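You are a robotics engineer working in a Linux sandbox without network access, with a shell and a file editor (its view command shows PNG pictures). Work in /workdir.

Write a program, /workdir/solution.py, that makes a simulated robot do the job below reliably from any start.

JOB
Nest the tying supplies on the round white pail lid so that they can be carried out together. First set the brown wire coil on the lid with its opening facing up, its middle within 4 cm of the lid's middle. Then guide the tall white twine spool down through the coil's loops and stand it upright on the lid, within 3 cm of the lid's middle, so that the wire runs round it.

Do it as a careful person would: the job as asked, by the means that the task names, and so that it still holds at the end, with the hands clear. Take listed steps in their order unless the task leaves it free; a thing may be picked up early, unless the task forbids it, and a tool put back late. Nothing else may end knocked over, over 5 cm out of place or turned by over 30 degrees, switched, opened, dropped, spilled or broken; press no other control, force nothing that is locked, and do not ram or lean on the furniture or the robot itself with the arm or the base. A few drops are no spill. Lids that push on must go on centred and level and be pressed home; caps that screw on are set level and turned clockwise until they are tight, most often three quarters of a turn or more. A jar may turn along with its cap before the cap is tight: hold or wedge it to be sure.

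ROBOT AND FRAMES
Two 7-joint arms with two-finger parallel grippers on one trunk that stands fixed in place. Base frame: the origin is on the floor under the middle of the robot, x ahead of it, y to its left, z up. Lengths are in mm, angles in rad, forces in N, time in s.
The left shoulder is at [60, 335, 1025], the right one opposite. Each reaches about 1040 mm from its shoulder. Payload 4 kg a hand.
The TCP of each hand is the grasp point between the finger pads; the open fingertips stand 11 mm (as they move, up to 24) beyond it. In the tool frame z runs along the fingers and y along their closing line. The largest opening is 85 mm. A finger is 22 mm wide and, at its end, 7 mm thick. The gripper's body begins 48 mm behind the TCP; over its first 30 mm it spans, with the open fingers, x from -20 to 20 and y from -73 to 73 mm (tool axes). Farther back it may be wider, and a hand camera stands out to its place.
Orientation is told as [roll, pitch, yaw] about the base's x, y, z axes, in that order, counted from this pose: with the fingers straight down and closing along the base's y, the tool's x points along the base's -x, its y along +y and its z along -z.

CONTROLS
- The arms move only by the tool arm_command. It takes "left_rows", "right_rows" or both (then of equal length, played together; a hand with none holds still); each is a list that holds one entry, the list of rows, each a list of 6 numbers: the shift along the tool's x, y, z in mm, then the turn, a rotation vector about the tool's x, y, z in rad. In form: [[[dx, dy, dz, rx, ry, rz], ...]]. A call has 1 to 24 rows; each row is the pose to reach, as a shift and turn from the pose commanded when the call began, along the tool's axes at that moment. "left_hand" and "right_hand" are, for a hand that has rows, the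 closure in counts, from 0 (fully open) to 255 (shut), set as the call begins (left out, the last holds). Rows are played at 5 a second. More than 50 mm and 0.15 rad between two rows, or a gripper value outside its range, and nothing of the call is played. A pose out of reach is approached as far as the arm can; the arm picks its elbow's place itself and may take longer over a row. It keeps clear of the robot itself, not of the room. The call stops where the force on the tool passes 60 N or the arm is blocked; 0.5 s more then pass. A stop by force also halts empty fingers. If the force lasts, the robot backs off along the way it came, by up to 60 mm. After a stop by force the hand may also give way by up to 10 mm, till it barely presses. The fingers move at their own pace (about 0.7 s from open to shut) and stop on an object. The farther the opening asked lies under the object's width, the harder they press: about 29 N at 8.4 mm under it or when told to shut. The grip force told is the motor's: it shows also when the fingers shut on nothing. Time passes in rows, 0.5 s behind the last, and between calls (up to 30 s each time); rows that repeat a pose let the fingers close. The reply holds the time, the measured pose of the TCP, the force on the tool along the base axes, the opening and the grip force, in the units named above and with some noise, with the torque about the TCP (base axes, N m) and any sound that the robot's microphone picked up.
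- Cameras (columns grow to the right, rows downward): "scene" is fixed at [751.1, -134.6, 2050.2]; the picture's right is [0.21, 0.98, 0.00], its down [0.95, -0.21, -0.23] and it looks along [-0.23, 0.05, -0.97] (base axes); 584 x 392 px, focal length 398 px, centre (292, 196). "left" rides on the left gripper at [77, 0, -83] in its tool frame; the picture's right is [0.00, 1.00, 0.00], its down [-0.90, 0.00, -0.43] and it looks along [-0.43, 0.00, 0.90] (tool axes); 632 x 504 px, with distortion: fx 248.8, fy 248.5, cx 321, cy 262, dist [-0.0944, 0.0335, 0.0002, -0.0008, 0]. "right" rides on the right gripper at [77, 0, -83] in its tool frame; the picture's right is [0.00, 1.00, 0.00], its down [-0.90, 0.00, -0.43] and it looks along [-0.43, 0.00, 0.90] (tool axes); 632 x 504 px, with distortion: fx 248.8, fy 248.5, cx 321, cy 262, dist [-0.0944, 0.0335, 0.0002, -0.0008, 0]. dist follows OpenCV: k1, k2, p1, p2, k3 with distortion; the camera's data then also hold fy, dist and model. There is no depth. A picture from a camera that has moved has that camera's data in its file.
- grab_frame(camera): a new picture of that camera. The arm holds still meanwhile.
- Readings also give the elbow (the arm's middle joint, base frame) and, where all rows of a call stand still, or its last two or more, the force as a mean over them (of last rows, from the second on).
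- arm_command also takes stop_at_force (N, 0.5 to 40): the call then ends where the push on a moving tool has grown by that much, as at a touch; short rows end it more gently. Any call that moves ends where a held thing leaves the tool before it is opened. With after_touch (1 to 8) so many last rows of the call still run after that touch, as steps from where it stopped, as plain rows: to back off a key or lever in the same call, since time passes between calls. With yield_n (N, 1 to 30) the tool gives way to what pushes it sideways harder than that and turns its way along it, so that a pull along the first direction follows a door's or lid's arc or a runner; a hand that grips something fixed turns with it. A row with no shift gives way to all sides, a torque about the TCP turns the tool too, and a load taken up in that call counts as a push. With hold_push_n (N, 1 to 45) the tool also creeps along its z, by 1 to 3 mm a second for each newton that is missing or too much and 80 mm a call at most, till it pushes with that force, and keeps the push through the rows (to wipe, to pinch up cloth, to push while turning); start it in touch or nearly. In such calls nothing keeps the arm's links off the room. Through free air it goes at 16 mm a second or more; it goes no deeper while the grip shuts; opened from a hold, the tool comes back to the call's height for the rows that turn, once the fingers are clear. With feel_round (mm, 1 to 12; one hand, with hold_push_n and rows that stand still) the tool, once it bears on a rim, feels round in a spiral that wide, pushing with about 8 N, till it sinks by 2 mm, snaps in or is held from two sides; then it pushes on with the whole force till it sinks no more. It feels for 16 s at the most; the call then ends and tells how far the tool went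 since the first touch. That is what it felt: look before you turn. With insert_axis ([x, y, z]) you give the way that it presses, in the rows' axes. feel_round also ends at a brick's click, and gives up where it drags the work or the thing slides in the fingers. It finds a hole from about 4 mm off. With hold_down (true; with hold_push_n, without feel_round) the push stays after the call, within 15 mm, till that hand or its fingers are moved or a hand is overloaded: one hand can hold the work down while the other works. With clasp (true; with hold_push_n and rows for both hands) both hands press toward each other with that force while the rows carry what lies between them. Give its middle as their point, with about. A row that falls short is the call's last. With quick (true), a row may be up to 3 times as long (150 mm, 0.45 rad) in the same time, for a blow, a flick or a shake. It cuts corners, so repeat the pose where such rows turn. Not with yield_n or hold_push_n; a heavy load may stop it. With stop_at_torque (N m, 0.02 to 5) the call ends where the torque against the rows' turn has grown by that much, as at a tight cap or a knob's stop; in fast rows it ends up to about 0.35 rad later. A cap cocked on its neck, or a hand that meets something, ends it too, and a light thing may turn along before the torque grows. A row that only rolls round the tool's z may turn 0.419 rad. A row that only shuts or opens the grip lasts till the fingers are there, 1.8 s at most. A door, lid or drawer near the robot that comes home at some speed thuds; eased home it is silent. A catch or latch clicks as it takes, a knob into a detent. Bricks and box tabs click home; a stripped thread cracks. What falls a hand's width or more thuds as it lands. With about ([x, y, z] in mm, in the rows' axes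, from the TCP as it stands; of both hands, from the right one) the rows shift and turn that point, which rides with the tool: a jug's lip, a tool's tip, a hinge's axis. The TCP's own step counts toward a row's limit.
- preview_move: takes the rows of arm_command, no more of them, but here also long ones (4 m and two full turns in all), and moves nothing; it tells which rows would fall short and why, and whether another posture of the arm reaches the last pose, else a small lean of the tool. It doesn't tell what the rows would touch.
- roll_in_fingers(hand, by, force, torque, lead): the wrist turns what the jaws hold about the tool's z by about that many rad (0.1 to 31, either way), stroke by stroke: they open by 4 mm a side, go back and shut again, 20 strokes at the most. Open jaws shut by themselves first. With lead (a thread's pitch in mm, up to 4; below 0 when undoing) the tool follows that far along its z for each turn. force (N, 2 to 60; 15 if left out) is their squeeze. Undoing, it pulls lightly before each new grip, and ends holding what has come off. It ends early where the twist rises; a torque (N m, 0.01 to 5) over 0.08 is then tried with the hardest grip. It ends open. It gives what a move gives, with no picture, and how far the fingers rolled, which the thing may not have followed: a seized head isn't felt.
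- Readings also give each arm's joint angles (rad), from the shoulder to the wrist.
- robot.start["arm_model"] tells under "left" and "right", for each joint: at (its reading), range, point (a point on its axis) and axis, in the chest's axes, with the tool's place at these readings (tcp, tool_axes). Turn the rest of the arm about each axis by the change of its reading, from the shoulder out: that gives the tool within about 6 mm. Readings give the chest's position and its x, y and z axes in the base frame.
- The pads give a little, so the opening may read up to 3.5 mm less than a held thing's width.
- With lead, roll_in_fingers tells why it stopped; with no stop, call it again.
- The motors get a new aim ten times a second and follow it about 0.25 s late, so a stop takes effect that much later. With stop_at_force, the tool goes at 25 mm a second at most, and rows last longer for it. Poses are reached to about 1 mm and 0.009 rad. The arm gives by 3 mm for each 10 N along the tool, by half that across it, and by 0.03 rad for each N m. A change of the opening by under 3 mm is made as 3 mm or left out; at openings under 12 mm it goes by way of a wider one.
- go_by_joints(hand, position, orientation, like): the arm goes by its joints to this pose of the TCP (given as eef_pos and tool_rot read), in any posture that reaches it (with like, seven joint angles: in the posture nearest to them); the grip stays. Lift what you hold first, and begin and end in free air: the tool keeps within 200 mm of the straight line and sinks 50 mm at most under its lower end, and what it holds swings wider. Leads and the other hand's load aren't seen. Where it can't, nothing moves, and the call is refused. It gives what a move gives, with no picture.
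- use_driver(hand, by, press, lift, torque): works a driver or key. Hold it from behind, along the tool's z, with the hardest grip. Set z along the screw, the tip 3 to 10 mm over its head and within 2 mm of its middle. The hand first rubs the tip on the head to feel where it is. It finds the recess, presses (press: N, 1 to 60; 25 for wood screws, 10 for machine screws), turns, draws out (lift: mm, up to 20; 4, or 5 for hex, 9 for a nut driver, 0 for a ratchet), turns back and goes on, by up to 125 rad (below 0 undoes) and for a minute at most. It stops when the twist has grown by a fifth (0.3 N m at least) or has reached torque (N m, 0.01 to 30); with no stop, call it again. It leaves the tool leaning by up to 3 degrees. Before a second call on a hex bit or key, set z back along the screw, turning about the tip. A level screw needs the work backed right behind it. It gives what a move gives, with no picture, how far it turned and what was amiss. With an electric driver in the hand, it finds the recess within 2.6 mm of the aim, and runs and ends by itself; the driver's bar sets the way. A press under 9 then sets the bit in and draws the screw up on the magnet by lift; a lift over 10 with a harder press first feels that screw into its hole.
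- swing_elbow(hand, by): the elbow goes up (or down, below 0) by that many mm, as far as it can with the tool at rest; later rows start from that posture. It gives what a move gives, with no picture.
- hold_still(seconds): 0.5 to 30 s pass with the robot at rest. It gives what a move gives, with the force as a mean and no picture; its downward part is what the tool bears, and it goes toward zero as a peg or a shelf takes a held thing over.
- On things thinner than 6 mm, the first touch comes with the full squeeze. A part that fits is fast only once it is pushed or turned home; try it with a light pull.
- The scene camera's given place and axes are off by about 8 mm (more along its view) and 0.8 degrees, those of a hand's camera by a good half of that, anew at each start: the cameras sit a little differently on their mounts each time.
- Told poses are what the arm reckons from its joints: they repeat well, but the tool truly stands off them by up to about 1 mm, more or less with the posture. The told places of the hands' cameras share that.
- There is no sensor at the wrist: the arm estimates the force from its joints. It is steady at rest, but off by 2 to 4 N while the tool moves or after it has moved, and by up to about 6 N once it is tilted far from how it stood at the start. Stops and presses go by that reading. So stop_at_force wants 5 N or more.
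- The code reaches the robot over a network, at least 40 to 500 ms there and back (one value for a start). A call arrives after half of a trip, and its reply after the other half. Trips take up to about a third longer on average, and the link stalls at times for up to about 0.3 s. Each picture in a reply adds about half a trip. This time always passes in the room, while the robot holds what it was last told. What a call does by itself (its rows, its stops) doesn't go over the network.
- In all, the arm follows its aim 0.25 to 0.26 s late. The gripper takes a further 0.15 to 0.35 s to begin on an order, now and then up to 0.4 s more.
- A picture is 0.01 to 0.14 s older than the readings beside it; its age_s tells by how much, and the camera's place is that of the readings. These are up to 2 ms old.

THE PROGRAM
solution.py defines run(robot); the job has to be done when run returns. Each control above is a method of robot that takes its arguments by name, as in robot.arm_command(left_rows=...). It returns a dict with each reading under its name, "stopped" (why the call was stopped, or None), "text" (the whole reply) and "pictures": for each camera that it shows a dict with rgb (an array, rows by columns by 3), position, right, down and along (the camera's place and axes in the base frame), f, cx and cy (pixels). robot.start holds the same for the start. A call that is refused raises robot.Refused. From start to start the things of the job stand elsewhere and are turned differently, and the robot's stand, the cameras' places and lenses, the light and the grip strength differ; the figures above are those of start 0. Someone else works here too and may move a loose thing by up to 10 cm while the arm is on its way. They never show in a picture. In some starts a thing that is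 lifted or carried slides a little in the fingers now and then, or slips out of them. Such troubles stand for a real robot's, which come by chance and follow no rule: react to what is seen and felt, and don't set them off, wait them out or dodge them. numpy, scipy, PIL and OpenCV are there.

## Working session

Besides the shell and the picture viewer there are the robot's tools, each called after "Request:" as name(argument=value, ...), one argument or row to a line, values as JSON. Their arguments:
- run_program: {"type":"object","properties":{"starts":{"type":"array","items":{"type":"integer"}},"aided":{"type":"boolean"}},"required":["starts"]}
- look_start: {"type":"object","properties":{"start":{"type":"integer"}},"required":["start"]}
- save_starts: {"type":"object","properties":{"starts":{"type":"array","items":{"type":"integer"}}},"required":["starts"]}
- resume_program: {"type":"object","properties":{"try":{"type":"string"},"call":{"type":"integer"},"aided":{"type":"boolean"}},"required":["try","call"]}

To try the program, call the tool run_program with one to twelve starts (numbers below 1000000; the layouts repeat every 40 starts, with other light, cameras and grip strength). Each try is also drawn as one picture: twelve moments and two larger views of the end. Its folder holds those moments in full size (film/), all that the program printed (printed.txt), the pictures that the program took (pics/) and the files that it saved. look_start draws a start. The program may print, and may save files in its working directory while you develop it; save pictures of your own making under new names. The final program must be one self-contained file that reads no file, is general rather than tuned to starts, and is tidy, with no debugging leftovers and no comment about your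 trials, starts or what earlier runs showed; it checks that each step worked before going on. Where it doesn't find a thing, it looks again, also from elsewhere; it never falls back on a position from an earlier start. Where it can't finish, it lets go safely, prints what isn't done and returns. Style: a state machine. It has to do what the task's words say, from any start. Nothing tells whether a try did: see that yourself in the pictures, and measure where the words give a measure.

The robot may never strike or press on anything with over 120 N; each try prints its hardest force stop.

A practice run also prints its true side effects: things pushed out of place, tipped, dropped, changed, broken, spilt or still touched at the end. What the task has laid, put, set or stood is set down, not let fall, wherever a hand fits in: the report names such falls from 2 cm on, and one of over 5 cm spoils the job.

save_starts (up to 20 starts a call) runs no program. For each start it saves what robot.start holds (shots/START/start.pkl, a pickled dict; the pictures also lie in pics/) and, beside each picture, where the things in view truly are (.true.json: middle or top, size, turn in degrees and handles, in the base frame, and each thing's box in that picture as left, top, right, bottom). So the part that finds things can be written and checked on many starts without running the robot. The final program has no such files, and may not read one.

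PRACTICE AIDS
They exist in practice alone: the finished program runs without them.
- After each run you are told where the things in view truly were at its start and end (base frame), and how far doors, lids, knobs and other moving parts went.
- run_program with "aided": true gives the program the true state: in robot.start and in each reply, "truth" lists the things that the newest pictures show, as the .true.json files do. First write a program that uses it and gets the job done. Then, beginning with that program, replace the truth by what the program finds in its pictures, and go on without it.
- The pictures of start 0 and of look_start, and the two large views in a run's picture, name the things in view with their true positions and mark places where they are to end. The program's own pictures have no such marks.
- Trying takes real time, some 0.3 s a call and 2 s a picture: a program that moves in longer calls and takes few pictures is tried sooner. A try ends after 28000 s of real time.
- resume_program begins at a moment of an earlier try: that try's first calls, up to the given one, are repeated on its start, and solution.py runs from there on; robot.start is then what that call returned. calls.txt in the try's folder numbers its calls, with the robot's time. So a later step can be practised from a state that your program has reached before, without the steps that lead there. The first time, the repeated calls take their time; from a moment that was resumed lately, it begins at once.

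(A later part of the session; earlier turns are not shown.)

```bash
cd /workdir && cat build.sh && ls src && sed -n 1,480p solution.py
```

```text
#!/bin/bash
cd /workdir
cat src/[a-z]_*.py > solution.py
[ "$1" = dev ] && cat devlog.py >> solution.py
python3 -c "import ast;ast.parse(open('solution.py').read())" && wc solution.py
a_kin.py
b_things.py
c_arm.py
d_view.py
e_shapes.py
f_hand.py
g_plan.py
h_things.py
i_job.py
"""Nests the wire coil and the twine spool on the pail lid.

The scene camera says where to look. The hands' cameras then measure each thing by fitting its shape to their pictures.
One hand carries a thing while the other watches it being centred over the lid. It is lowered until it touches, and
the result is looked at before the next step. Job, at the end of the file, is the state machine.

Lengths are in mm and angles in rad, in the base frame unless said otherwise."""
from collections import Counter, namedtuple

import numpy as np
import cv2
from scipy import ndimage
from scipy.spatial.transform import Rotation


# ---- Geometry and the arms' joints

UP = np.array([0.0, 0.0, 1.0])
TOOL_DOWN = np.diag([-1.0, 1.0, -1.0])


def turn(axis, angle):
    """Rotation matrices about a base axis ('x', 'y' or 'z') for an angle or an array of angles."""
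    angle = np.asarray(angle, float)
    vectors = angle.reshape(-1, 1) * np.eye(3)["xyz".index(axis)]
    return Rotation.from_rotvec(vectors).as_matrix().reshape(angle.shape + (3, 3))


def rotvec(matrix):
    return Rotation.from_matrix(matrix).as_rotvec()


def angle_between(axes, other_axes):
    return np.linalg.norm(rotvec(axes.T @ other_axes))


def apply(matrix, vector):
    return np.einsum("...ij,...j->...i", matrix, vector)


def unit(vector):
    return vector / np.maximum(np.linalg.norm(vector, axis=-1, keepdims=True), 1e-9)


def wrap(angle):
    return (angle + np.pi) % (2 * np.pi) - np.pi


def grid(*axes):
    """All combinations of the given values, one flat array per argument."""
    return [a.ravel() for a in np.meshgrid(*axes, indexing="ij")]


def box(x, y, z):
    return np.stack(grid(x, y, z), 1).astype(float)


class Kinematics:
    """One arm's joints, worked out for many postures at once."""

    def __init__(self, start, side):
        model = start["arm_model"][side]
        chest = np.array(start["chest position"], float)
        self.at = np.array(model["at"], float)
        self.limits = np.array(model["range"], float)
        self.points = np.array(model["point"], float) + chest
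        self.axes = unit(np.array(model["axis"], float))
        self.tcp = np.array(model["tcp"], float) + chest
        self.tool = np.array(model["tool_axes"], float).T
        self.cross = [np.cross(np.eye(3), axis) for axis in self.axes]
        self.shoulder = np.r_[self.points[0, :2], self.points[1, 2]]
        self.wrist_length = np.linalg.norm(self.tcp - self.points[5])

    def forward(self, q):
        """TCP, tool axes, joint points and joint axes of each posture."""
        rot = np.broadcast_to(np.eye(3), (len(q), 3, 3))
        shift = np.zeros((len(q), 3))
        points, axes = [], []
        for i, k in enumerate(self.cross):
            angle = (q[:, i] - self.at[i])[:, None, None]
            points.append(rot @ self.points[i] + shift)
            axes.append(rot @ self.axes[i])
            rot = rot @ (np.eye(3) + np.sin(angle) * k + (1 - np.cos(angle)) * (k @ k))
            shift = points[-1] - rot @ self.points[i]
        return rot @ self.tcp + shift, rot @ self.tool, np.stack(points, 1), np.stack(axes, 1)

    def follow(self, q, position, rot, steps=4):
        """The postures nearest to q that reach the poses, how far they miss (mm), and their joint points."""
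        for step in range(steps + 1):
            tcp, tool, points, axes = self.forward(q)
            twist = 0.5 * np.cross(tool, rot, axis=1).sum(2)
            error = np.concatenate([(position - tcp) / 300, twist], 1)
            if step == steps:
                break
            jacobian = np.concatenate([np.cross(axes, tcp[:, None] - points) / 300, axes], 2)
            gram = jacobian.transpose(0, 2, 1) @ jacobian + 2e-3 * np.eye(6)
            change = (jacobian @ np.linalg.solve(gram, error[..., None]))[..., 0]
            q = q + change / np.maximum(1, np.abs(change).max(1, keepdims=True) / 0.5)
        miss = 300 * np.linalg.norm(error, axis=1) + 100 * np.maximum(0, 2 - (tool * rot).sum((1, 2)))
        return q, miss, points

    def posture(self, position, rot):
        """An elbow-up posture for each pose."""
        wrist = position - self.wrist_length * rot[:, :, 2] - self.shoulder
        q = np.tile([0.0, 0.4, 0.0, 1.3, 0.0, 1.2, 0.0], (len(position), 1))
        q[:, 0] = np.arctan2(wrist[:, 1], wrist[:, 0]) * self.axes[0, 2]
        _, tool, _, axes = self.forward(q)
        spin = np.arctan2((rot[:, :, 0] * tool[:, :, 1] - rot[:, :, 1] * tool[:, :, 0]).sum(1),
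                          (rot[:, :, 0] * tool[:, :, 0] + rot[:, :, 1] * tool[:, :, 1]).sum(1))
        q[:, 6] = spin * np.sign((axes[:, 6] * tool[:, :, 2]).sum(1))
        return wrap(self.follow(q, position, rot, 14)[0])

    def ease(self, poses, q=None):
        """How much room (rad) the joints keep at the worst of a row of poses, and the first postures."""
        first = self.posture(*poses[0]) if q is None else np.tile(q, (len(poses[0][0]), 1))
        q, room = first, np.inf
        for position, rot in poses:
            q, miss, points = self.follow(q, position, rot)
            to_limit = np.minimum(q - self.limits[:, 0], self.limits[:, 1] - q).min(1)
            off_singular = np.minimum(0.65 * (q[:, 3] - 0.2), np.abs(q[:, 5]) - 0.1)
            elbow_high = (points[:, 3, 2] - self.shoulder[2] - 60) / 300
            wrist_ahead = (points[:, 5, 0] - self.shoulder[0] - 60) / 200
            room = np.minimum(room, np.minimum.reduce([to_limit, off_singular, elbow_high, wrist_ahead])
                              - np.maximum(0, miss - 4) / 20)
        return room, first


# ---- The things' shapes

BENCH_Z = 860.0
LID_RADIUS, LID_HEIGHT = 102.0, 24.0
LID_TOP = BENCH_Z + LID_HEIGHT
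SPOOL_RADIUS, SPOOL_HEIGHT = 40.0, 175.0
COIL_HEIGHT, WIRE = 147.0, 6.0
# Radius and height of the rings that outline the spool.
SPOOL_PROFILE = [(19.5, 0.0), (35.7, 20.0), (40.0, 93.5), (39.7, 139.7), (29.6, 169.3), (4.0, 175.0)]
# The lean from which the spool counts as fallen, and how much paler than the bench a white thing is at least.
FALLEN, PALE = 0.3, 0.2


def coil_corners():
    """Corners [loop, corner] of the coil's four oval loops. Origin: middle of its foot; its +y side is the high one."""
    loop = np.arange(4)[:, None]
    angle = np.arange(14) * 2 * np.pi / 14
    return np.stack([(151 - 8 * loop) * np.cos(angle),
                     (90.5 - 4.07 * loop) * np.sin(angle),
                     2.5 + loop * (36.2 + 11.1 * np.sin(angle))], -1)


COIL = coil_corners()
# How far the pads' middle lies beyond the TCP, and the palm behind it.
PAD_MIDDLE, PALM = 5.0, 47.0


def coil_grip(place, depth, lean, flip):
    """Tool poses in the coil's frame that pinch its wall.

    place counts corners round the coil, and depth goes down the wall from between the two upper loops."""
    def upper_loops(at):
        corner, part = np.floor(at).astype(int), at[:, None] % 1
        return (1 - part) * COIL[2:, corner % 14] + part * COIL[2:, (corner + 1) % 14]

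    before, after = upper_loops(place - 0.15), upper_loops(place + 0.15)
    points, along = (before + after) / 2, unit((after - before).mean(0))
    normal = unit(np.cross(along, points[1] - points[0]))
    down = np.cross(along, normal)
    down = down * -np.sign(down[:, 2:])
    z = np.cos(lean)[:, None] * down + np.sin(lean)[:, None] * along
    y = normal * flip[:, None]
    return points.mean(0) + depth[:, None] * down - PAD_MIDDLE * z, np.stack([np.cross(y, z), y, z], -1)


# ---- Moving an arm

class Arm:
    """Moves one arm to poses (position, tool axes) given in the base frame."""

    def __init__(self, robot, side):
        self.robot, self.side = robot, side
        self.kin = Kinematics(robot.start, side)
        self.read(robot.start)

    def read(self, reply):
        self.position = np.array(reply[f"{self.side}_eef_pos"], float)
        self.rot = Rotation.from_euler("xyz", reply[f"{self.side}_tool_rot"]).as_matrix() @ TOOL_DOWN
        self.joints = np.array(reply[f"{self.side}_joint angles"], float)
        self.opening = reply[f"{self.side}_gripper_width"]
        self.stopped = reply["stopped"]

    def rows(self, poses):
        return [[*map(float, self.rot.T @ (p - self.position)), *map(float, rotvec(self.rot.T @ r))] for p, r in poses]

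    def command(self, rows, closure=None, **options):
        if closure is not None:
            options[f"{self.side}_hand"] = int(closure)
        self.read(self.robot.arm_command(**{f"{self.side}_rows": [rows]}, **options))

    def move(self, poses, step=35.0, closure=None, **options):
        """Goes through the poses, starting and ending gently. True if it got to the last one."""
        poses = [(self.position, self.rot)] + list(poses)
        turns = [rotvec(a[1].T @ b[1]) for a, b in zip(poses, poses[1:])]
        lengths = [max(np.linalg.norm(b[0] - a[0]) / step, np.linalg.norm(t) * 380 / step, 1e-6)
                   for a, b, t in zip(poses, poses[1:], turns)]
        marks = np.r_[0, np.cumsum(lengths)]
        count = int(np.ceil(marks[-1])) + 1
        pace = np.minimum(1, np.minimum(np.arange(count) + 1, count - np.arange(count)) / 2)
        path = []
        for mark in marks[-1] * np.cumsum(pace) / pace.sum():
            i = min(np.searchsorted(marks, mark) - 1, len(lengths) - 1)
            part = (mark - marks[i]) / lengths[i]
            path.append((poses[i][0] + part * (poses[i + 1][0] - poses[i][0]),
                         poses[i][1] @ Rotation.from_rotvec(part * turns[i]).as_matrix()))
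        for first in range(0, count, 24):
            piece = path[first:first + 24]
            self.command(self.rows(piece), closure, **options)
            if self.stopped or not self.is_at(*piece[-1]):
                return False
        return True

    def is_at(self, position, rot, slack=1):
        return np.linalg.norm(position - self.position) < 6 * slack and angle_between(rot, self.rot) < 0.04 * slack

    def shift(self, vector, **options):
        return self.move([(self.position + vector, self.rot)], **options)

    def grip(self, closure):
        self.command([[0.0] * 6] * 3, closure)

    def travel(self, position, rot, joints):
        """Goes by the joints to a pose in free air. True if it got there."""
        try:
            self.read(self.robot.go_by_joints(
                hand=self.side, position=[float(v) for v in position], like=[float(v) for v in joints],
                orientation=[float(v) for v in Rotation.from_matrix(rot @ TOOL_DOWN).as_euler("xyz")]))
        except self.robot.Refused:
            return False
        return self.is_at(position, rot)


# ---- Pictures

class View:
    """A picture with its camera. mount corrects the camera's told place: shift and turn in its own axes."""

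    def __init__(self, picture, mount=np.zeros(6)):
        self.rgb = np.asarray(picture["rgb"])[..., :3].astype(np.float32)
        self.focal = np.array([picture["f"], picture.get("fy", picture["f"])], float)
        self.centre = np.array([picture["cx"], picture["cy"]], float)
        self.lens = np.array(picture.get("dist", np.zeros(5)), float)
        told = np.array([picture["right"], picture["down"], picture["along"]], float)
        self.axes = Rotation.from_rotvec(mount[3:]).as_matrix() @ told
        self.position = np.array(picture["position"], float) - self.axes.T @ mount[:3]
        red, green, blue = np.moveaxis(cv2.GaussianBlur(self.rgb, (0, 0), 0.6), -1, 0)
        light, pale = np.log(red + green + 40), np.log((blue + 25) / (red + 25))
        bench = (pale < -0.3) & (green > 0.62 * red) & (green > blue) & (blue > 0.3 * red) & (red > 70)
        self.light = light - (np.median(light[bench]) if bench.any() else 5.9)
        self.pale = pale - (np.median(pale[bench]) if bench.any() else -0.55)
        around = cv2.GaussianBlur(red + blue, (0, 0), 12) / 2 + 20
        self.blue = blue / around
        self.cool = (blue - red) / around
        self.unlike_wire = self.light + 0.5 * np.clip((green - blue) / around, 0, 0.5)
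        self.usable = np.pad(np.ones(np.array(self.light.shape) - 10, np.float32), 5)
        self.doubtful, self.other_outlines = np.zeros_like(self.usable), np.zeros_like(self.usable)

    def local(self, points):
        return (points - self.position) @ self.axes.T

    def lens_project(self, local):
        """Pixels of points in the camera's axes; far outside the picture for those behind it or far aside."""
        depth = np.maximum(local[..., 2], 1e-3)
        x, y = np.clip(local[..., 0] / depth, -5, 5), np.clip(local[..., 1] / depth, -5, 5)
        k1, k2, p1, p2, k3 = self.lens
        rr = np.minimum(x * x + y * y, 4)
        gain = 1 + rr * (k1 + rr * (k2 + rr * k3))
        bent = np.stack([x * gain + 2 * p1 * x * y + p2 * (rr + 2 * x * x),
                         y * gain + p1 * (rr + 2 * y * y) + 2 * p2 * x * y], -1)
        return np.where(local[..., 2:] > 5, bent * self.focal + self.centre, -1e4)

    def project(self, points):
        return self.lens_project(self.local(points))

    def scale(self, points):
        """Pixels per mm at the points."""
        return self.focal[0] / np.maximum(self.local(points)[..., 2], 5)

    def sees(self, pixels):
        return sample(self.usable, pixels) > 0.99

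    def doubt(self, things):
        """Marks where the things show: another thing's outline may be hidden there, or be mistaken for theirs."""
        self.doubtful[:], self.other_outlines[:] = 0, 0
        for thing in things:
            thing.draw(self)


def sample(image, pixels):
    """Interpolated values of an image at pixels (column, row); zero outside it."""
    values = ndimage.map_coordinates(image, [pixels[..., 1].ravel(), pixels[..., 0].ravel()], order=1)
    return values.reshape(pixels.shape[:-1])


def across(tangents):
    return unit(tangents)[..., ::-1] * [1, -1]


def best_offsets(view, pixels, normals, reach, response, least):
    """Searches along the normals for the peak of response(pixels, normals).

    Returns the peaks, which of them are clear, and which points could be seen at all."""
    offsets = np.linspace(-1, 1, 33) * np.reshape(reach, (-1, 1))
    lines = pixels[:, None] + normals[:, None] * offsets[..., None]
    values = response(lines, normals[:, None])
    peak = np.clip(np.argmax(values, 1), 1, 31)
    rows = np.arange(len(peak))
    before, top, after = (values[rows, peak + i] for i in (-1, 0, 1))
    fraction = np.clip(0.5 * (after - before) / np.maximum(2 * top - before - after, 1e-6), -1, 1)
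    found = lines[rows, peak] + fraction[:, None] * (lines[:, 1] - lines[:, 0])
    seen = view.sees(pixels)
    return found, seen & view.sees(found) & (top > least) & (top >= before) & (top >= after), seen


def solve(residuals, values, prior, spread, soft):
    """Robust Gauss-Newton steps that bring the residuals (px) to zero and keep the values near a prior."""
    for _ in range(4):
        base = residuals(values)
        jacobian = np.stack([(residuals(values + 1e-3 * step) - base) / 1e-3 for step in np.diag(spread)], 1)
        weight = 1 / (1 + (base / soft) ** 2) / soft ** 2
        normal = jacobian.T @ (jacobian * weight[:, None]) + np.eye(len(values))
        values = values - spread * np.linalg.solve(normal, jacobian.T @ (weight * base) + (values - prior) / spread)
    return values


# ---- Finding the things in a picture

def placed(pose, points):
    """Points of a thing in the base frame. A pose is the thing's origin, its lean about x and y, and its heading."""
    return points @ pose_axes(pose).T + pose[:3]


def pose_axes(pose):
    return Rotation.from_rotvec([pose[3], pose[4], 0]).as_matrix() @ turn("z", pose[5])


def lean_towards(axis):
    """The rotation vector that tips the vertical over onto an axis."""
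    return unit(np.cross(UP, axis)) * np.arccos(np.clip(axis[2], -1, 1))


def circle(radius, height, count):
    angle = np.arange(count) * 2 * np.pi / count
    return np.stack([radius * np.cos(angle), radius * np.sin(angle), np.full(count, float(height))], -1)


def coil_wire(parts):
    """Points along the coil's loops at the given parts of each straight piece, their directions and loop numbers."""
    pieces = np.roll(COIL, -1, 1) - COIL
    points = COIL[:, :, None] + pieces[:, :, None] * np.array(parts)[:, None]
    return (points.reshape(-1, 3), np.repeat(unit(pieces).reshape(-1, 3), len(parts), 0),
            np.repeat(np.arange(4), 14 * len(parts)))


def match_coil(view, pose, reach):
    """Pairs points of the coil's wire with the dark lines near them, within reach (mm)."""
    points, directions, loops = coil_wire([0.15, 0.38, 0.62, 0.85])
    pixels = view.project(placed(pose, points))
    normals = across(view.project(placed(pose, points + directions)) - pixels)
    scale = view.scale(placed(pose, points))
    half = np.maximum(WIRE * scale / 2, 0.7)
    dense, _, dense_loops = coil_wire(np.arange(12) / 12)
    gaps = np.linalg.norm(pixels[:, None] - view.project(placed(pose, dense)), axis=2)
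    alone = np.where(loops[:, None] == dense_loops, np.inf, gaps).min(1) > 2.4 * half + 1

    def strip(image, at, normal, *steps):
        return np.mean([sample(image, at + normal * (s * half)[:, None, None]) for s in steps], 0)

    def beside(image, at, normal):
        return np.stack([strip(image, at, normal, side * (1.2 + 1 / half)) for side in (-1, 1)])

    def darkness(lines, normal):
        sides = beside(view.unlike_wire, lines, normal)
        return (sides.min(0) + sides.mean(0)) / 2 - strip(view.unlike_wire, lines, normal, -0.7, -0.25, 0.25, 0.7)

    found, good, seen = best_offsets(view, pixels, normals, np.maximum(reach * scale, 1.2), darkness, 0.12)
    clear = alone & (beside(view.light, pixels[:, None], normals[:, None]).max((0, 2)) > -0.6)
    return points, found, normals, good & clear, seen & clear


def match_lid(view, pose, reach):
    """Pairs points of the lid's upper edge with the steps from white to darker near them."""
    points = circle(LID_RADIUS - 0.8, LID_HEIGHT, 90)
    pixels = view.project(placed(pose, points))
    normals = across(np.roll(pixels, -1, 0) - np.roll(pixels, 1, 0))
    normals *= np.sign(((view.project(placed(pose, points * [1.05, 1.05, 1])) - pixels) * normals).sum(1))[:, None]
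    wall = ((view.project(placed(pose, points * [1, 1, 0])) - pixels) * normals).sum(1)
    wall = np.maximum(wall, 0)[:, None, None]

    def step(lines, normal):
        def drop(at):
            return sample(view.blue, at - 1.2 * normal) - sample(view.blue, at + 1.2 * normal)
        white = sample(view.pale, lines - 2.5 * normal) > PALE
        return (drop(lines) + drop(lines + wall * normal)) * white

    reach = np.maximum(reach * view.scale(placed(pose, points)), 1.5)
    found, good, seen = best_offsets(view, pixels, normals, reach, step, 0.2)
    return points, found, normals, good, seen


def match_spool(view, pose, reach):
    """Pairs points of the spool's outline with the steps from pale to coloured near them."""
    skin = np.concatenate([circle(radius, height, 48) for radius, height in SPOOL_PROFILE])
    hull = cv2.convexHull(view.project(placed(pose, skin)).astype(np.float32), returnPoints=False).ravel()
    corners = skin[np.r_[hull, hull[0]]]
    marks = np.r_[0, np.cumsum(np.linalg.norm(np.diff(view.project(placed(pose, corners)), axis=0), axis=1))]
    points = np.stack([np.interp(np.arange(90) / 90 * marks[-1], marks, c) for c in corners.T], 1)
    pixels = view.project(placed(pose, points))
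    normals = across(np.roll(pixels, -1, 0) - np.roll(pixels, 1, 0))
    normals *= np.sign(((pixels - pixels.mean(0)) * normals).sum(1))[:, None]

    def step(lines, normal):
        def drop(image):
            return sample(image, lines - 1.2 * normal) - sample(image, lines + 1.2 * normal)
        on_white = (sample(view.pale, lines + 3 * normal) > PALE) & (sample(view.light, lines + 3 * normal) > -0.2)
        to_brighter = np.clip(-2 * drop(view.light), 0, 0.2)
        edge = np.where(on_white, to_brighter, drop(view.cool) + 0.3 * np.abs(drop(view.blue)))
        return edge * (sample(view.pale, lines - 3 * normal) > PALE / 3)

    reach = np.maximum(reach * view.scale(placed(pose, points)), 1.5)
    found, good, seen = best_offsets(view, pixels, normals, reach, step, 0.07)
    return points, found, normals, good & (sample(view.other_outlines, found) < 0.5), seen


Fit = namedtuple("Fit", "pose agreement support")
# How freely a fit may change each number of a pose.
SLIDING = np.array([50, 50, 0.05, 0.002, 0.002, 0.001])
FLOATING = np.array([50, 50, 8, 0.002, 0.002, 0.001])
TURNING = np.array([50, 50, 0.05, 0.002, 0.002, 0.3])
LOOSE = np.array([30, 30, 15, 0.1, 0.1, 0.2])
TUMBLING = np.array([30, 30, 4, 0.2, 0.2, 0.001])
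# Changes of height and lean that get a fit out of matching the wrong loops of the coil.
JOLTS = np.array([[0, 0, z, x, y, 0] for z in (0, -14, 14)
                  for x, y in ((0, 0), (0.15, 0), (-0.15, 0), (0, 0.15), (0, -0.15))])


def fit(view, match, pose, spread=SLIDING, reaches=(14, 10, 7, 5, 3, 2.5)):
    """Adjusts a pose to the picture. agreement is the share of the visible outline that fits, support its points."""
    change = np.zeros(6)
    for reach in reaches:
        points, found, normals, good, seen = match(view, pose + change, reach)

        def residuals(values):
            return ((view.project(placed(pose + values, points)) - found) * normals).sum(1)[good]

        soft = max(0.8, 0.3 * reach * float(view.scale(pose[:3])))
        change = solve(residuals, change, np.zeros(6), spread, soft)
    points = placed(pose + change, points)
    misses = np.abs(((view.project(points) - found) * normals).sum(1))
    fitting = good & (misses < np.maximum(1.0, 1.5 * view.scale(points)))
    expected = fitting | (seen & (sample(view.doubtful, view.project(points)) == 0))
    return Fit(pose + change, fitting.sum() / max(expected.sum(), 1), fitting.sum())


def floor_grid(area, step, height):
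    """Points [row, column] over an area (x from, x to, y from, y to) at a height."""
    x, y = np.meshgrid(np.arange(area[0], area[1], step), np.arange(area[2], area[3], step), indexing="ij")
    return np.stack([x, y, np.full(x.shape, float(height))], -1)


def peaks(score, count, spacing):
    """Indices of the highest separate peaks of a map."""
    tops = np.argwhere(score == ndimage.maximum_filter(score, spacing))
    return [tuple(top) for top in tops[np.argsort(-score[tuple(tops.T)])[:count]]]


def whiteness(view, in_shade=False):
    """From +1 on white and grey things to -1 on coloured or dark ones; 0 where nothing can be seen.

    In shade, white is darker and takes on most of the bench's colour."""
    pale, light = (0.3 * PALE, -1.0) if in_shade else (PALE, -0.7)
    white = np.minimum((view.pale - pale) / 0.1, (view.light - light) / 0.2)
    return np.clip(white, -1, 1) * view.usable
```

```bash
cd /workdir && sed -n 480,900p solution.py
```

```text
    return np.clip(white, -1, 1) * view.usable


def guess_lid(view, area):
    """Likely poses of the lid: white inside its circle and not white round it."""
    places, white = floor_grid(area, 8, BENCH_Z), whiteness(view)
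    rings = [(circle(50, LID_HEIGHT, 6), 0.3), (circle(90, LID_HEIGHT, 20), 1), (circle(120, LID_HEIGHT / 2, 20), -1)]
    score = sum(weight * sample(white, view.project(places[:, :, None] + ring)).mean(2) for ring, weight in rings)
    return [np.r_[places[peak], 0, 0, 0] for peak in peaks(score, 3, 9)]


def barrel_score(view, white, one_end, other_end):
    """How well white fills the spool's outline between the middles of its round ends, and ends there."""
    a, b = view.project(one_end), view.project(other_end)
    along = unit(b - a + 1e-6)
    score = 0
    for centre, point, outward in ((a, one_end, -along), (b, other_end, along), ((a + b) / 2, one_end, None)):
        radius = SPOOL_RADIUS * view.scale(point)[..., None]
        for angle in (-1.57, 1.57) if outward is None else (-1.57, -0.8, 0, 0.8, 1.57):
            ray = across(along) * np.sin(angle) + (0 if outward is None else outward * np.cos(angle))
            within, beyond = (sample(white, centre + part * radius * ray) for part in (0.7, 1.3))
            score = score + within * (1 - beyond)
    return score


def guess_spool(view, area, base=BENCH_Z, count=4, spacing=7):
    """Likely poses of the spool standing at a height."""
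    places = floor_grid(area, 7, base)
    scores = [barrel_score(view, whiteness(view, in_shade), places + 40 * UP, places + 140 * UP)
              for in_shade in (False, True)]
    return [np.r_[places[peak], 0, 0, 0] for score in scores for peak in peaks(score, count, spacing)]


def spool_pose(middle, axis):
    return np.r_[middle - SPOOL_HEIGHT / 2 * axis, lean_towards(axis)[:2], 0]


def guess_fallen_spool(view, area, base=BENCH_Z):
    """Likely poses of the spool lying or leaning at a height."""
    places, white, guesses = floor_grid(area, 8, base), whiteness(view) * (1 - view.doubtful), []
    for lean, round_to, count in ((np.pi / 2, np.pi, 5), (0.6, 2 * np.pi, 2)):
        axes = turn("z", np.arange(16) * round_to / 16) @ turn("y", lean) @ UP
        middles = places + (SPOOL_HEIGHT / 2 * np.cos(lean) + SPOOL_RADIUS * np.sin(lean) ** 2) * UP
        score = np.array([barrel_score(view, white, middles - 50 * axis, middles + 50 * axis) for axis in axes])
        guesses += [spool_pose(middles[row, column], axes[i]) for i, row, column in peaks(score, count, 3)]
    return guesses


def guess_coil(view, area, base=BENCH_Z):
    """Likely poses of the coil standing at a height: thin dark lines wherever its wire would show."""
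    step, border = 4, 40
    wide = np.array(area) + step * border * np.array([-1, 1, -1, 1])
    width = int(np.clip(2.5 * WIRE * view.focal[0] / (view.position[2] - base - 60), 5, 17)) | 1
    closed = cv2.morphologyEx(view.light, cv2.MORPH_CLOSE, np.ones((width, width), np.uint8))
    lines = np.clip((closed - view.light - 0.06) / 0.2, 0, 1)
    lines = cv2.GaussianBlur(cv2.dilate(lines, np.ones((width // 3, width // 3), np.uint8)), (0, 0), width / 7)
    lines = (lines - 0.8 * cv2.GaussianBlur(lines, (0, 0), 2 * width)) * view.usable
    layers = [sample(lines, view.project(floor_grid(wide, step, base + 3 + 7 * i))) for i in range(21)]
    rows, columns = (n - 2 * border for n in layers[0].shape)
    wire = coil_wire([0.25, 0.75])[0]
    headings = np.radians(np.arange(0, 360, 4))
    score = np.zeros((len(headings), rows, columns), np.float32)
    for total, heading in zip(score, headings):
        for x, y, z in wire @ turn("z", heading).T:
            row, column = border + round(x / step), border + round(y / step)
            total += layers[round((z - 3) / 7)][row:row + rows, column:column + columns]
    places = floor_grid(area, step, base)
    return [np.r_[places[row, column], 0, 0, headings[i]] for i, row, column in peaks(score, 5, 9)]


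def quality(found):
    return found.agreement * found.support


def best_fit(view, match, guesses, spread=SLIDING):
    return max((fit(view, match, guess, spread) for guess in guesses), key=quality)


def lean_of(pose):
    return float(np.hypot(pose[3], pose[4]))


def apart(one, other):
    return float(np.linalg.norm(one[:2] - other[:2]))


def around(point, distance):
    return point[0] - distance, point[0] + distance, point[1] - distance, point[1] + distance


def inside(point, area):
    return area[0] < point[0] < area[1] and area[2] < point[1] < area[3]


# ---- The hands' cameras

CAMERA_AT = np.array([77.0, 0.0, -83.0])
CAMERA_AXES = np.array([[0.0, 1.0, 0.0], [-0.9026, 0.0, -0.4305], [-0.4305, 0.0, 0.9026]])
MOUNT_SPREAD = np.array([5, 5, 8, 0.007, 0.007, 0.007])
# Straight pieces of the open gripper's outline as its camera sees it: both ends in tool axes, for the +y half.
GRIPPER_OUTLINE = np.array([
    [-7.0, 40.9, -29.5, -7.9, 41.4, 1.6], [-2.6, 40.7, 4.0, 7.4, 41.2, 5.1],
    [9.8, 54.0, -10.8, 9.8, 54.1, -27.3], [14.5, 51.7, -33.5, 14.7, 53.4, -35.7],
    [8.9, 60.3, -35.1, 10.7, 63.7, -38.3], [14.5, 66.1, -38.7, 14.5, 68.7, -39.5],
    [14.6, 69.9, -40.5, 14.9, 71.1, -45.1], [14.7, 70.9, -47.3, 14.9, 69.6, -56.3],
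    [-5.5, 29.7, -51.3, -3.2, 41.0, -37.9], [9.6, 17.1, -53.6, 10.0, 20.0, -55.3],
    [9.7, 20.9, -55.9, 9.7, 23.2, -58.3], [11.7, 8.5, -51.8, 12.5, 14.1, -52.2],
    [12.3, 2.2, -53.5, 12.4, 6.3, -52.5]]).reshape(-1, 2, 3)
MIRROR = np.array([1, -1, 1])


def tool_to_camera(points, mount):
    return (points - CAMERA_AT) @ CAMERA_AXES.T @ Rotation.from_rotvec(mount[3:]).as_matrix().T + mount[:3]


def find_mount(view, expected):
    """Fits how a hand's camera sits to the outline of the open gripper in its picture."""
    brightness = view.rgb[..., :2].mean(2)
    first, last = GRIPPER_OUTLINE[:, 0], GRIPPER_OUTLINE[:, 1]
    half = np.concatenate([first + part * (last - first) for part in np.linspace(0, 1, 4)])
    directions = np.tile(unit(last - first), (4, 1))
    points, directions = np.r_[half, half * MIRROR], np.r_[directions, -directions * MIRROR]

    def outline(mount):
        pixels = view.lens_project(tool_to_camera(points, mount))
        return pixels, across(view.lens_project(tool_to_camera(points + directions, mount)) - pixels)

    def rise(pixels, normals):
        return sample(brightness, pixels + normals) - sample(brightness, pixels - normals)

    def refined(mount):
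        for reach in (8, 6, 4, 3, 2, 2):
            pixels, normals = outline(mount)
            found, good, seen = best_offsets(view, pixels, normals, np.full(len(pixels), reach), rise, 8)

            def residuals(values):
                return ((outline(values)[0] - found) * normals).sum(1)[good]

            mount = solve(residuals, mount, expected, MOUNT_SPREAD, max(0.6, reach / 4))
        support = (np.abs(residuals(mount)) < 0.8).sum()
        return Fit(mount, support / (seen.sum() + 10), support)

    sideways, forward = np.arange(-17.5, 17.6, 1.25), np.arange(-30.6, 30.7, 1.8)
    shifts = box(sideways, sideways, forward).reshape(len(sideways), len(sideways), -1, 3) + expected[:3]
    pixels = view.lens_project(tool_to_camera(points[::3], np.zeros(6)) + shifts[..., None, :])
    normals = 4 * outline(np.zeros(6))[1][::3]
    inner, outer = sample(brightness, pixels - normals), sample(brightness, pixels + normals)
    score = ((np.clip((outer - inner) / (outer + inner + 20), 0, 0.3) - 0.12) * (inner > 0) * (outer > 0)).sum(-1)
    return max((refined(np.r_[shifts[peak], 0, 0, 0]) for peak in peaks(score, 4, 5)), key=lambda f: f.agreement)


def hide_gripper(view, mount, opening):
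    """Marks the part of a hand's picture that its own gripper fills."""
    pad, ahead = opening / 2, 13 * (1 - (min(opening, 85) / 85) ** 2)
    finger = box([-11, 11], [pad - 1, pad + 13], [-38 + ahead, 9 + ahead])
    links = np.r_[box([-8, 16], [pad, pad + 30], [-34 + ahead]), box([-8, 16], [20, 74], [-60, -80])]
    for part in (finger, finger * MIRROR, links, links * MIRROR, box([-13, 13], [-26, 26], [-51, -75])):
        pixels = view.lens_project(tool_to_camera(part, mount))
        hull = cv2.convexHull(np.clip(pixels, -3000, 3000).astype(np.int32))
        cv2.fillConvexPoly(view.usable, hull, 0)
        cv2.polylines(view.usable, [hull], True, 0, 10)


def hide_arm(view, arm):
    """Marks the part of a picture that an arm covers."""
    tcp, _, joints, _ = arm.kin.forward(arm.joints[None])
    chain = np.r_[joints[0, [0, 1, 3, 5]], tcp - 40 * arm.rot[:, 2]]
    balls = np.concatenate([np.linspace(a, b, 14) for a, b in zip(chain, chain[1:])])
    for pixel, scale in zip(view.project(balls), view.scale(balls)):
        if np.abs(pixel).max() < 2000:
            cv2.circle(view.usable, (int(pixel[0]), int(pixel[1])), int(min(55 * scale, 300)), 0, -1)


class Hand(Arm):
    """An arm with its camera."""

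    def __init__(self, robot, side):
        super().__init__(robot, side)
        self.outward = 1 if side == "left" else -1
        picture = robot.start["pictures"][side]
        told_at = self.rot.T @ (np.array(picture["position"]) - self.position)
        self.told_mount = np.r_[CAMERA_AXES @ (CAMERA_AT - told_at), 0, 0, 0]
        self.mount, self.mount_agreement = self.told_mount, 0.45
        self.view_of(picture)

    def view_of(self, picture):
        if self.opening > 84 and self.mount_agreement < 0.65:
            found = find_mount(View(picture), self.told_mount)
            if found.agreement > self.mount_agreement:
                self.mount, self.mount_agreement = found.pose, found.agreement
        view = View(picture, self.mount - self.told_mount)
        hide_gripper(view, self.mount, self.opening)
        return view

    def look(self):
        return self.view_of(self.robot.grab_frame(camera=self.side)["pictures"][self.side])


# ---- Planning grips and ways

TRAVEL_Z = 1150.0
STANDOFF = 120.0
# Boxes round the gripper's knuckles, its body and its camera: middle and half size in tool axes.
HAND_BOXES = np.array([[[0, 0, -63], [20, 73, 15]], [[0, 0, -170], [45, 60, 92]], [[73, 0, -100], [28, 20, 26]]], float)

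Grip = namedtuple("Grip", "offset axes")
Plan = namedtuple("Plan", "grip swing joints")


def leaning(azimuth, tilt):
    """Tool axes with the fingers tilted from straight down towards an azimuth, and the camera on top."""
    return turn("z", azimuth) @ turn("y", -np.asarray(tilt)) @ turn("z", np.pi) @ TOOL_DOWN


def holding(grip, place, axes):
    """The tool pose for a grip on a thing with that place and those axes."""
    return place + apply(axes, grip.offset), axes @ grip.axes


def grip_on(pose, position, rot):
    """The grip that a tool pose has on a thing."""
    return Grip(pose_axes(pose).T @ (position - pose[:3]), pose_axes(pose).T @ rot)


def held_pose(grip, position, rot):
    """The pose of the thing that a tool holds with a grip."""
    axes = rot @ grip.axes.T
    lean = lean_towards(axes[:, 2])
    level = Rotation.from_rotvec(-lean).as_matrix() @ axes
    return np.r_[position - axes @ grip.offset, lean[:2], np.arctan2(level[1, 0], level[0, 0])]


def backed(position, rot, distance=STANDOFF):
    return position - distance * rot[..., 2], rot


def raised(arm, position, rot):
    """The pose brought up to travelling height and towards the shoulder. Far out, the wrist leans back as well."""
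    rise = np.maximum(TRAVEL_Z - position[..., 2:], 0)
    inward = (arm.kin.shoulder - position + arm.kin.wrist_length * rot[..., 2]) * [1, 1, 0]
    lean = np.clip((np.linalg.norm(inward, axis=-1, keepdims=True) - 650) / 300, 0, 0.45)
    leant = Rotation.from_rotvec(lean * np.cross(UP, unit(inward))).as_matrix() @ rot
    return position + rise * (UP + 0.5 * unit(inward)), leant


def eased(arm, *positions):
    """The pose at the first of the positions that is in reach, with the tool leant no more than the joints need."""
    leans = [0, -0.15, 0.15, -0.3, 0.3]
    x, y, index = grid(leans, leans, np.arange(len(positions)))
    position = np.array(positions)[index]
    rot = arm.rot @ Rotation.from_rotvec(np.stack([x, y, 0 * x], 1)).as_matrix()
    room, _ = arm.kin.ease([(position, rot)], arm.joints)
    best = np.argmax(np.minimum(room, 0.08) - 0.1 * np.hypot(1.5 * x, y) - 0.01 * index)
    return position[best], rot[best]


def hand_clearance(position, rot, points):
    """For each tool pose, the least distance between the points and the hand behind its fingers."""
    local = (points - position[:, None]) @ rot
    return np.min([np.linalg.norm(np.maximum(np.abs(local - middle) - half, 0), axis=2).min(1)
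                   for middle, half in HAND_BOXES], 0)


def lookouts(arm, target, azimuth, tilt, distance):
    """The best few poses, with their joints, from which the hand's camera looks at a target about that way."""
    aside, steeper, farther = grid(np.radians(np.arange(-60, 61, 15)), np.radians(np.arange(-20, 11, 5)),
                                   np.arange(0, 121, 30))
    rot = leaning(azimuth + aside, tilt + steeper)
    position = target - apply(rot, np.array([55, 0, CAMERA_AT[2]]) + (distance + farther)[:, None] * UP)
    room, joints = arm.kin.ease([(position, rot)])
    merit = np.minimum(room, 0.3) - 0.2 * np.abs(aside) - 0.5 * np.abs(steeper) - farther / 1500
    usable = np.flatnonzero((room > 0) & (position[:, 2] > TRAVEL_Z - 30))
    return [(position[i], rot[i], joints[i]) for i in usable[np.argsort(-merit[usable])][:40:8]]


def make_plan(arm, load, goal, obstacles, grip=None):
    """Chooses how to grip a load (unless the grip is given) and how far to turn it on its way to the goal."""
    grips, merits = load.grips() if grip is None else (Grip(grip.offset[None], grip.axes[None]), np.zeros(1))
    for failed in load.failed_grips:
        merits = merits - 0.15 * (np.linalg.norm(grips.axes - failed.axes, axis=(1, 2)) < 0.2)
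    index, swing = grid(np.arange(len(merits)), load.swings)
    grips = Grip(grips.offset[index], grips.axes[index])
    way = load.route(goal, swing)
    taken = holding(grips, load.pose[:3], pose_axes(load.pose))
    set_down = holding(grips, goal, way[-1][1])
    path = [taken, *(holding(grips, *stage) for stage in way), set_down, backed(*set_down)]
    if grip is None:
        path = [raised(arm, *backed(*taken)), backed(*taken)] + path
    room, joints = arm.kin.ease(path, None if grip is None else arm.joints)
    clearance = np.min([hand_clearance(*pose, obstacles) for pose in path], 0)
    merit = (np.minimum(room, 0.35) + np.minimum(clearance - load.wanted_clearance, 0) / 100 + merits[index]
             - 0.03 * np.abs(swing) - load.risk(way, obstacles))
    feasible = (room > 0) & (clearance > 8)
    best = np.argmax(merit + 10 * feasible)
    return Plan(Grip(grips.offset[best], grips.axes[best]), swing[best], joints[best]) if feasible[best] else None


# ---- The things

class Thing:
    """A thing of the job. Its pose is the latest that was seen, its home the place where it was first seen."""

    def __init__(self):
        self.pose, self.home = None, None
        self.covers, self.failed_grips, self.is_set_down = [], [], False

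    @property
    def middle(self):
        return self.pose[:3]

    def draw(self, view):
        pixels = view.project(placed(self.pose, self.skin))
        if np.abs(pixels).max() < 3000:
            outline = cv2.convexHull(pixels.round().astype(np.int32))
            cv2.fillConvexPoly(view.doubtful, outline, 1)
            for mask in (view.doubtful, view.other_outlines):
                cv2.polylines(mask, [outline], True, 1, 5)

    def glimpse(self, view, area):
        """Takes the likeliest place in a distant picture as the place to look at first."""
        self.pose = best_fit(view, self.match, self.guess(view, area)).pose

    def see(self, view, area, lid):
        """Searches the last place, an area of the bench, and the lid if it lies there. True if the thing was found."""
        view.doubt(self.covers)
        guesses = [self.pose, *self.guess(view, area)]
        if lid is not None and lid is not self and inside(lid.pose, area):
            guesses += self.guess_on(view, lid)
        return self.accept(self.settle(view, guesses))

    def guess_on(self, view, lid):
        return self.guess(view, around(lid.pose, 90), LID_TOP)

    def see_again(self, view, lid):
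        """Looks where the thing was, then round that place. True if it was found."""
        view.doubt(self.covers)
        found = self.settle(view, [self.pose])
        if found.agreement > 0.7 and apart(found.pose, self.pose) < 10 and self.accept(found, self.confirming_support):
            return True
        return self.see(view, around(self.pose, 140), lid)

    def settle(self, view, guesses):
        return best_fit(view, self.match, guesses)

    def accept(self, found, least_support=None):
        trusted = found.agreement > self.least_agreement and found.support >= (least_support or self.least_support)
        if trusted:
            self.pose = found.pose
            if self.home is None:
                self.home = np.r_[self.middle[:2], BENCH_Z]
        return trusted


class Lid(Thing):
    name = "lid"
    match, guess = staticmethod(match_lid), staticmethod(guess_lid)
    skin = np.r_[circle(LID_RADIUS, 0, 30), circle(LID_RADIUS, LID_HEIGHT, 30)]
    least_agreement, least_support, confirming_support = 0.6, 30, 30

    @property
    def middle(self):
        return np.r_[self.pose[:2], LID_TOP]


class Coil(Thing):
    name = "coil"
    match, guess = staticmethod(match_coil), staticmethod(guess_coil)
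    skin = coil_wire([0.0, 0.5])[0]
    least_agreement, least_support, confirming_support = 0.6, 40, 25
    closure, last_look = 100, 72.0
    gripped_width, least_width = (3.0, 14.0), 3.0
    carry_z = LID_TOP + 40
    swings = np.radians(np.arange(-180, 181, 15))
    legs = [slice(0, 7)]
    tolerance, wanted_clearance = 25.0, 50.0

    def draw(self, view):
        loops = view.project(placed(self.pose, COIL))
        if np.abs(loops).max() < 3000:
            width = int(WIRE * view.scale(self.middle) + 4)
            cv2.polylines(view.doubtful, list(loops.round().astype(np.int32)), True, 1, width)

    def glimpse(self, view, area):
        self.pose = self.guess(view, area)[0]

    def settle(self, view, guesses):
        """The best fit: level on the bench or the lid, or else leaning on the lid's edge."""
        found = best_fit(view, match_coil, guesses, LOOSE)
        if found.agreement < 0.9:
            starts = [found.pose, found.pose + [0, 0, 0, 0, 0, np.pi]]
            found = best_fit(view, match_coil, [start + jolt for start in starts for jolt in JOLTS], LOOSE)
        for base in (BENCH_Z, LID_TOP):
            if lean_of(found.pose) < 0.06 and abs(found.pose[2] - base) < 10:
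                return fit(view, match_coil, np.r_[found.pose[:2], base, 0, 0, found.pose[5]], TURNING)
        return found

    def see_held(self, view):
        """Measures the pose in the fingers, starting from the expected one."""
        view.doubt(self.covers)
        found = fit(view, match_coil, self.pose, LOOSE)
        if found.agreement < 0.9:
            starts = [self.pose, *guess_coil(view, around(self.pose, 110), self.pose[2])[:2]]
            found = best_fit(view, match_coil, [start + jolt for start in starts for jolt in JOLTS], LOOSE)
        return self.accept(found)

    def grips(self):
        """Pinches of the coil's low side that keep the hand off the wire, and their merits.

        The coil hangs level while two loops lie between the fingers, so deep pinches are best."""
        place, depth, lean, flip = grid([7, 8.5, 9.5, 10.5, 11.5, 12.5, 14], [4, 14, 24],
                                        np.radians(np.arange(-45, 46, 7.5)), [1, -1])
        offset, axes = coil_grip(place, depth, lean, flip)
        clearance = hand_clearance(offset, axes, coil_wire(np.arange(8) / 8)[0])
        merits = -0.1 * np.abs(place - 10.5) - 0.1 * np.abs(lean) + depth / 120 + np.minimum(clearance - 6, 0) / 20
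        free = clearance > 4
        return Grip(offset[free], axes[free]), merits[free]

    def route(self, goal, swing):
        """Places and axes from above where it lies to over a goal, turning by swing.

        On the way off the lid it goes high enough to clear the spool."""
```

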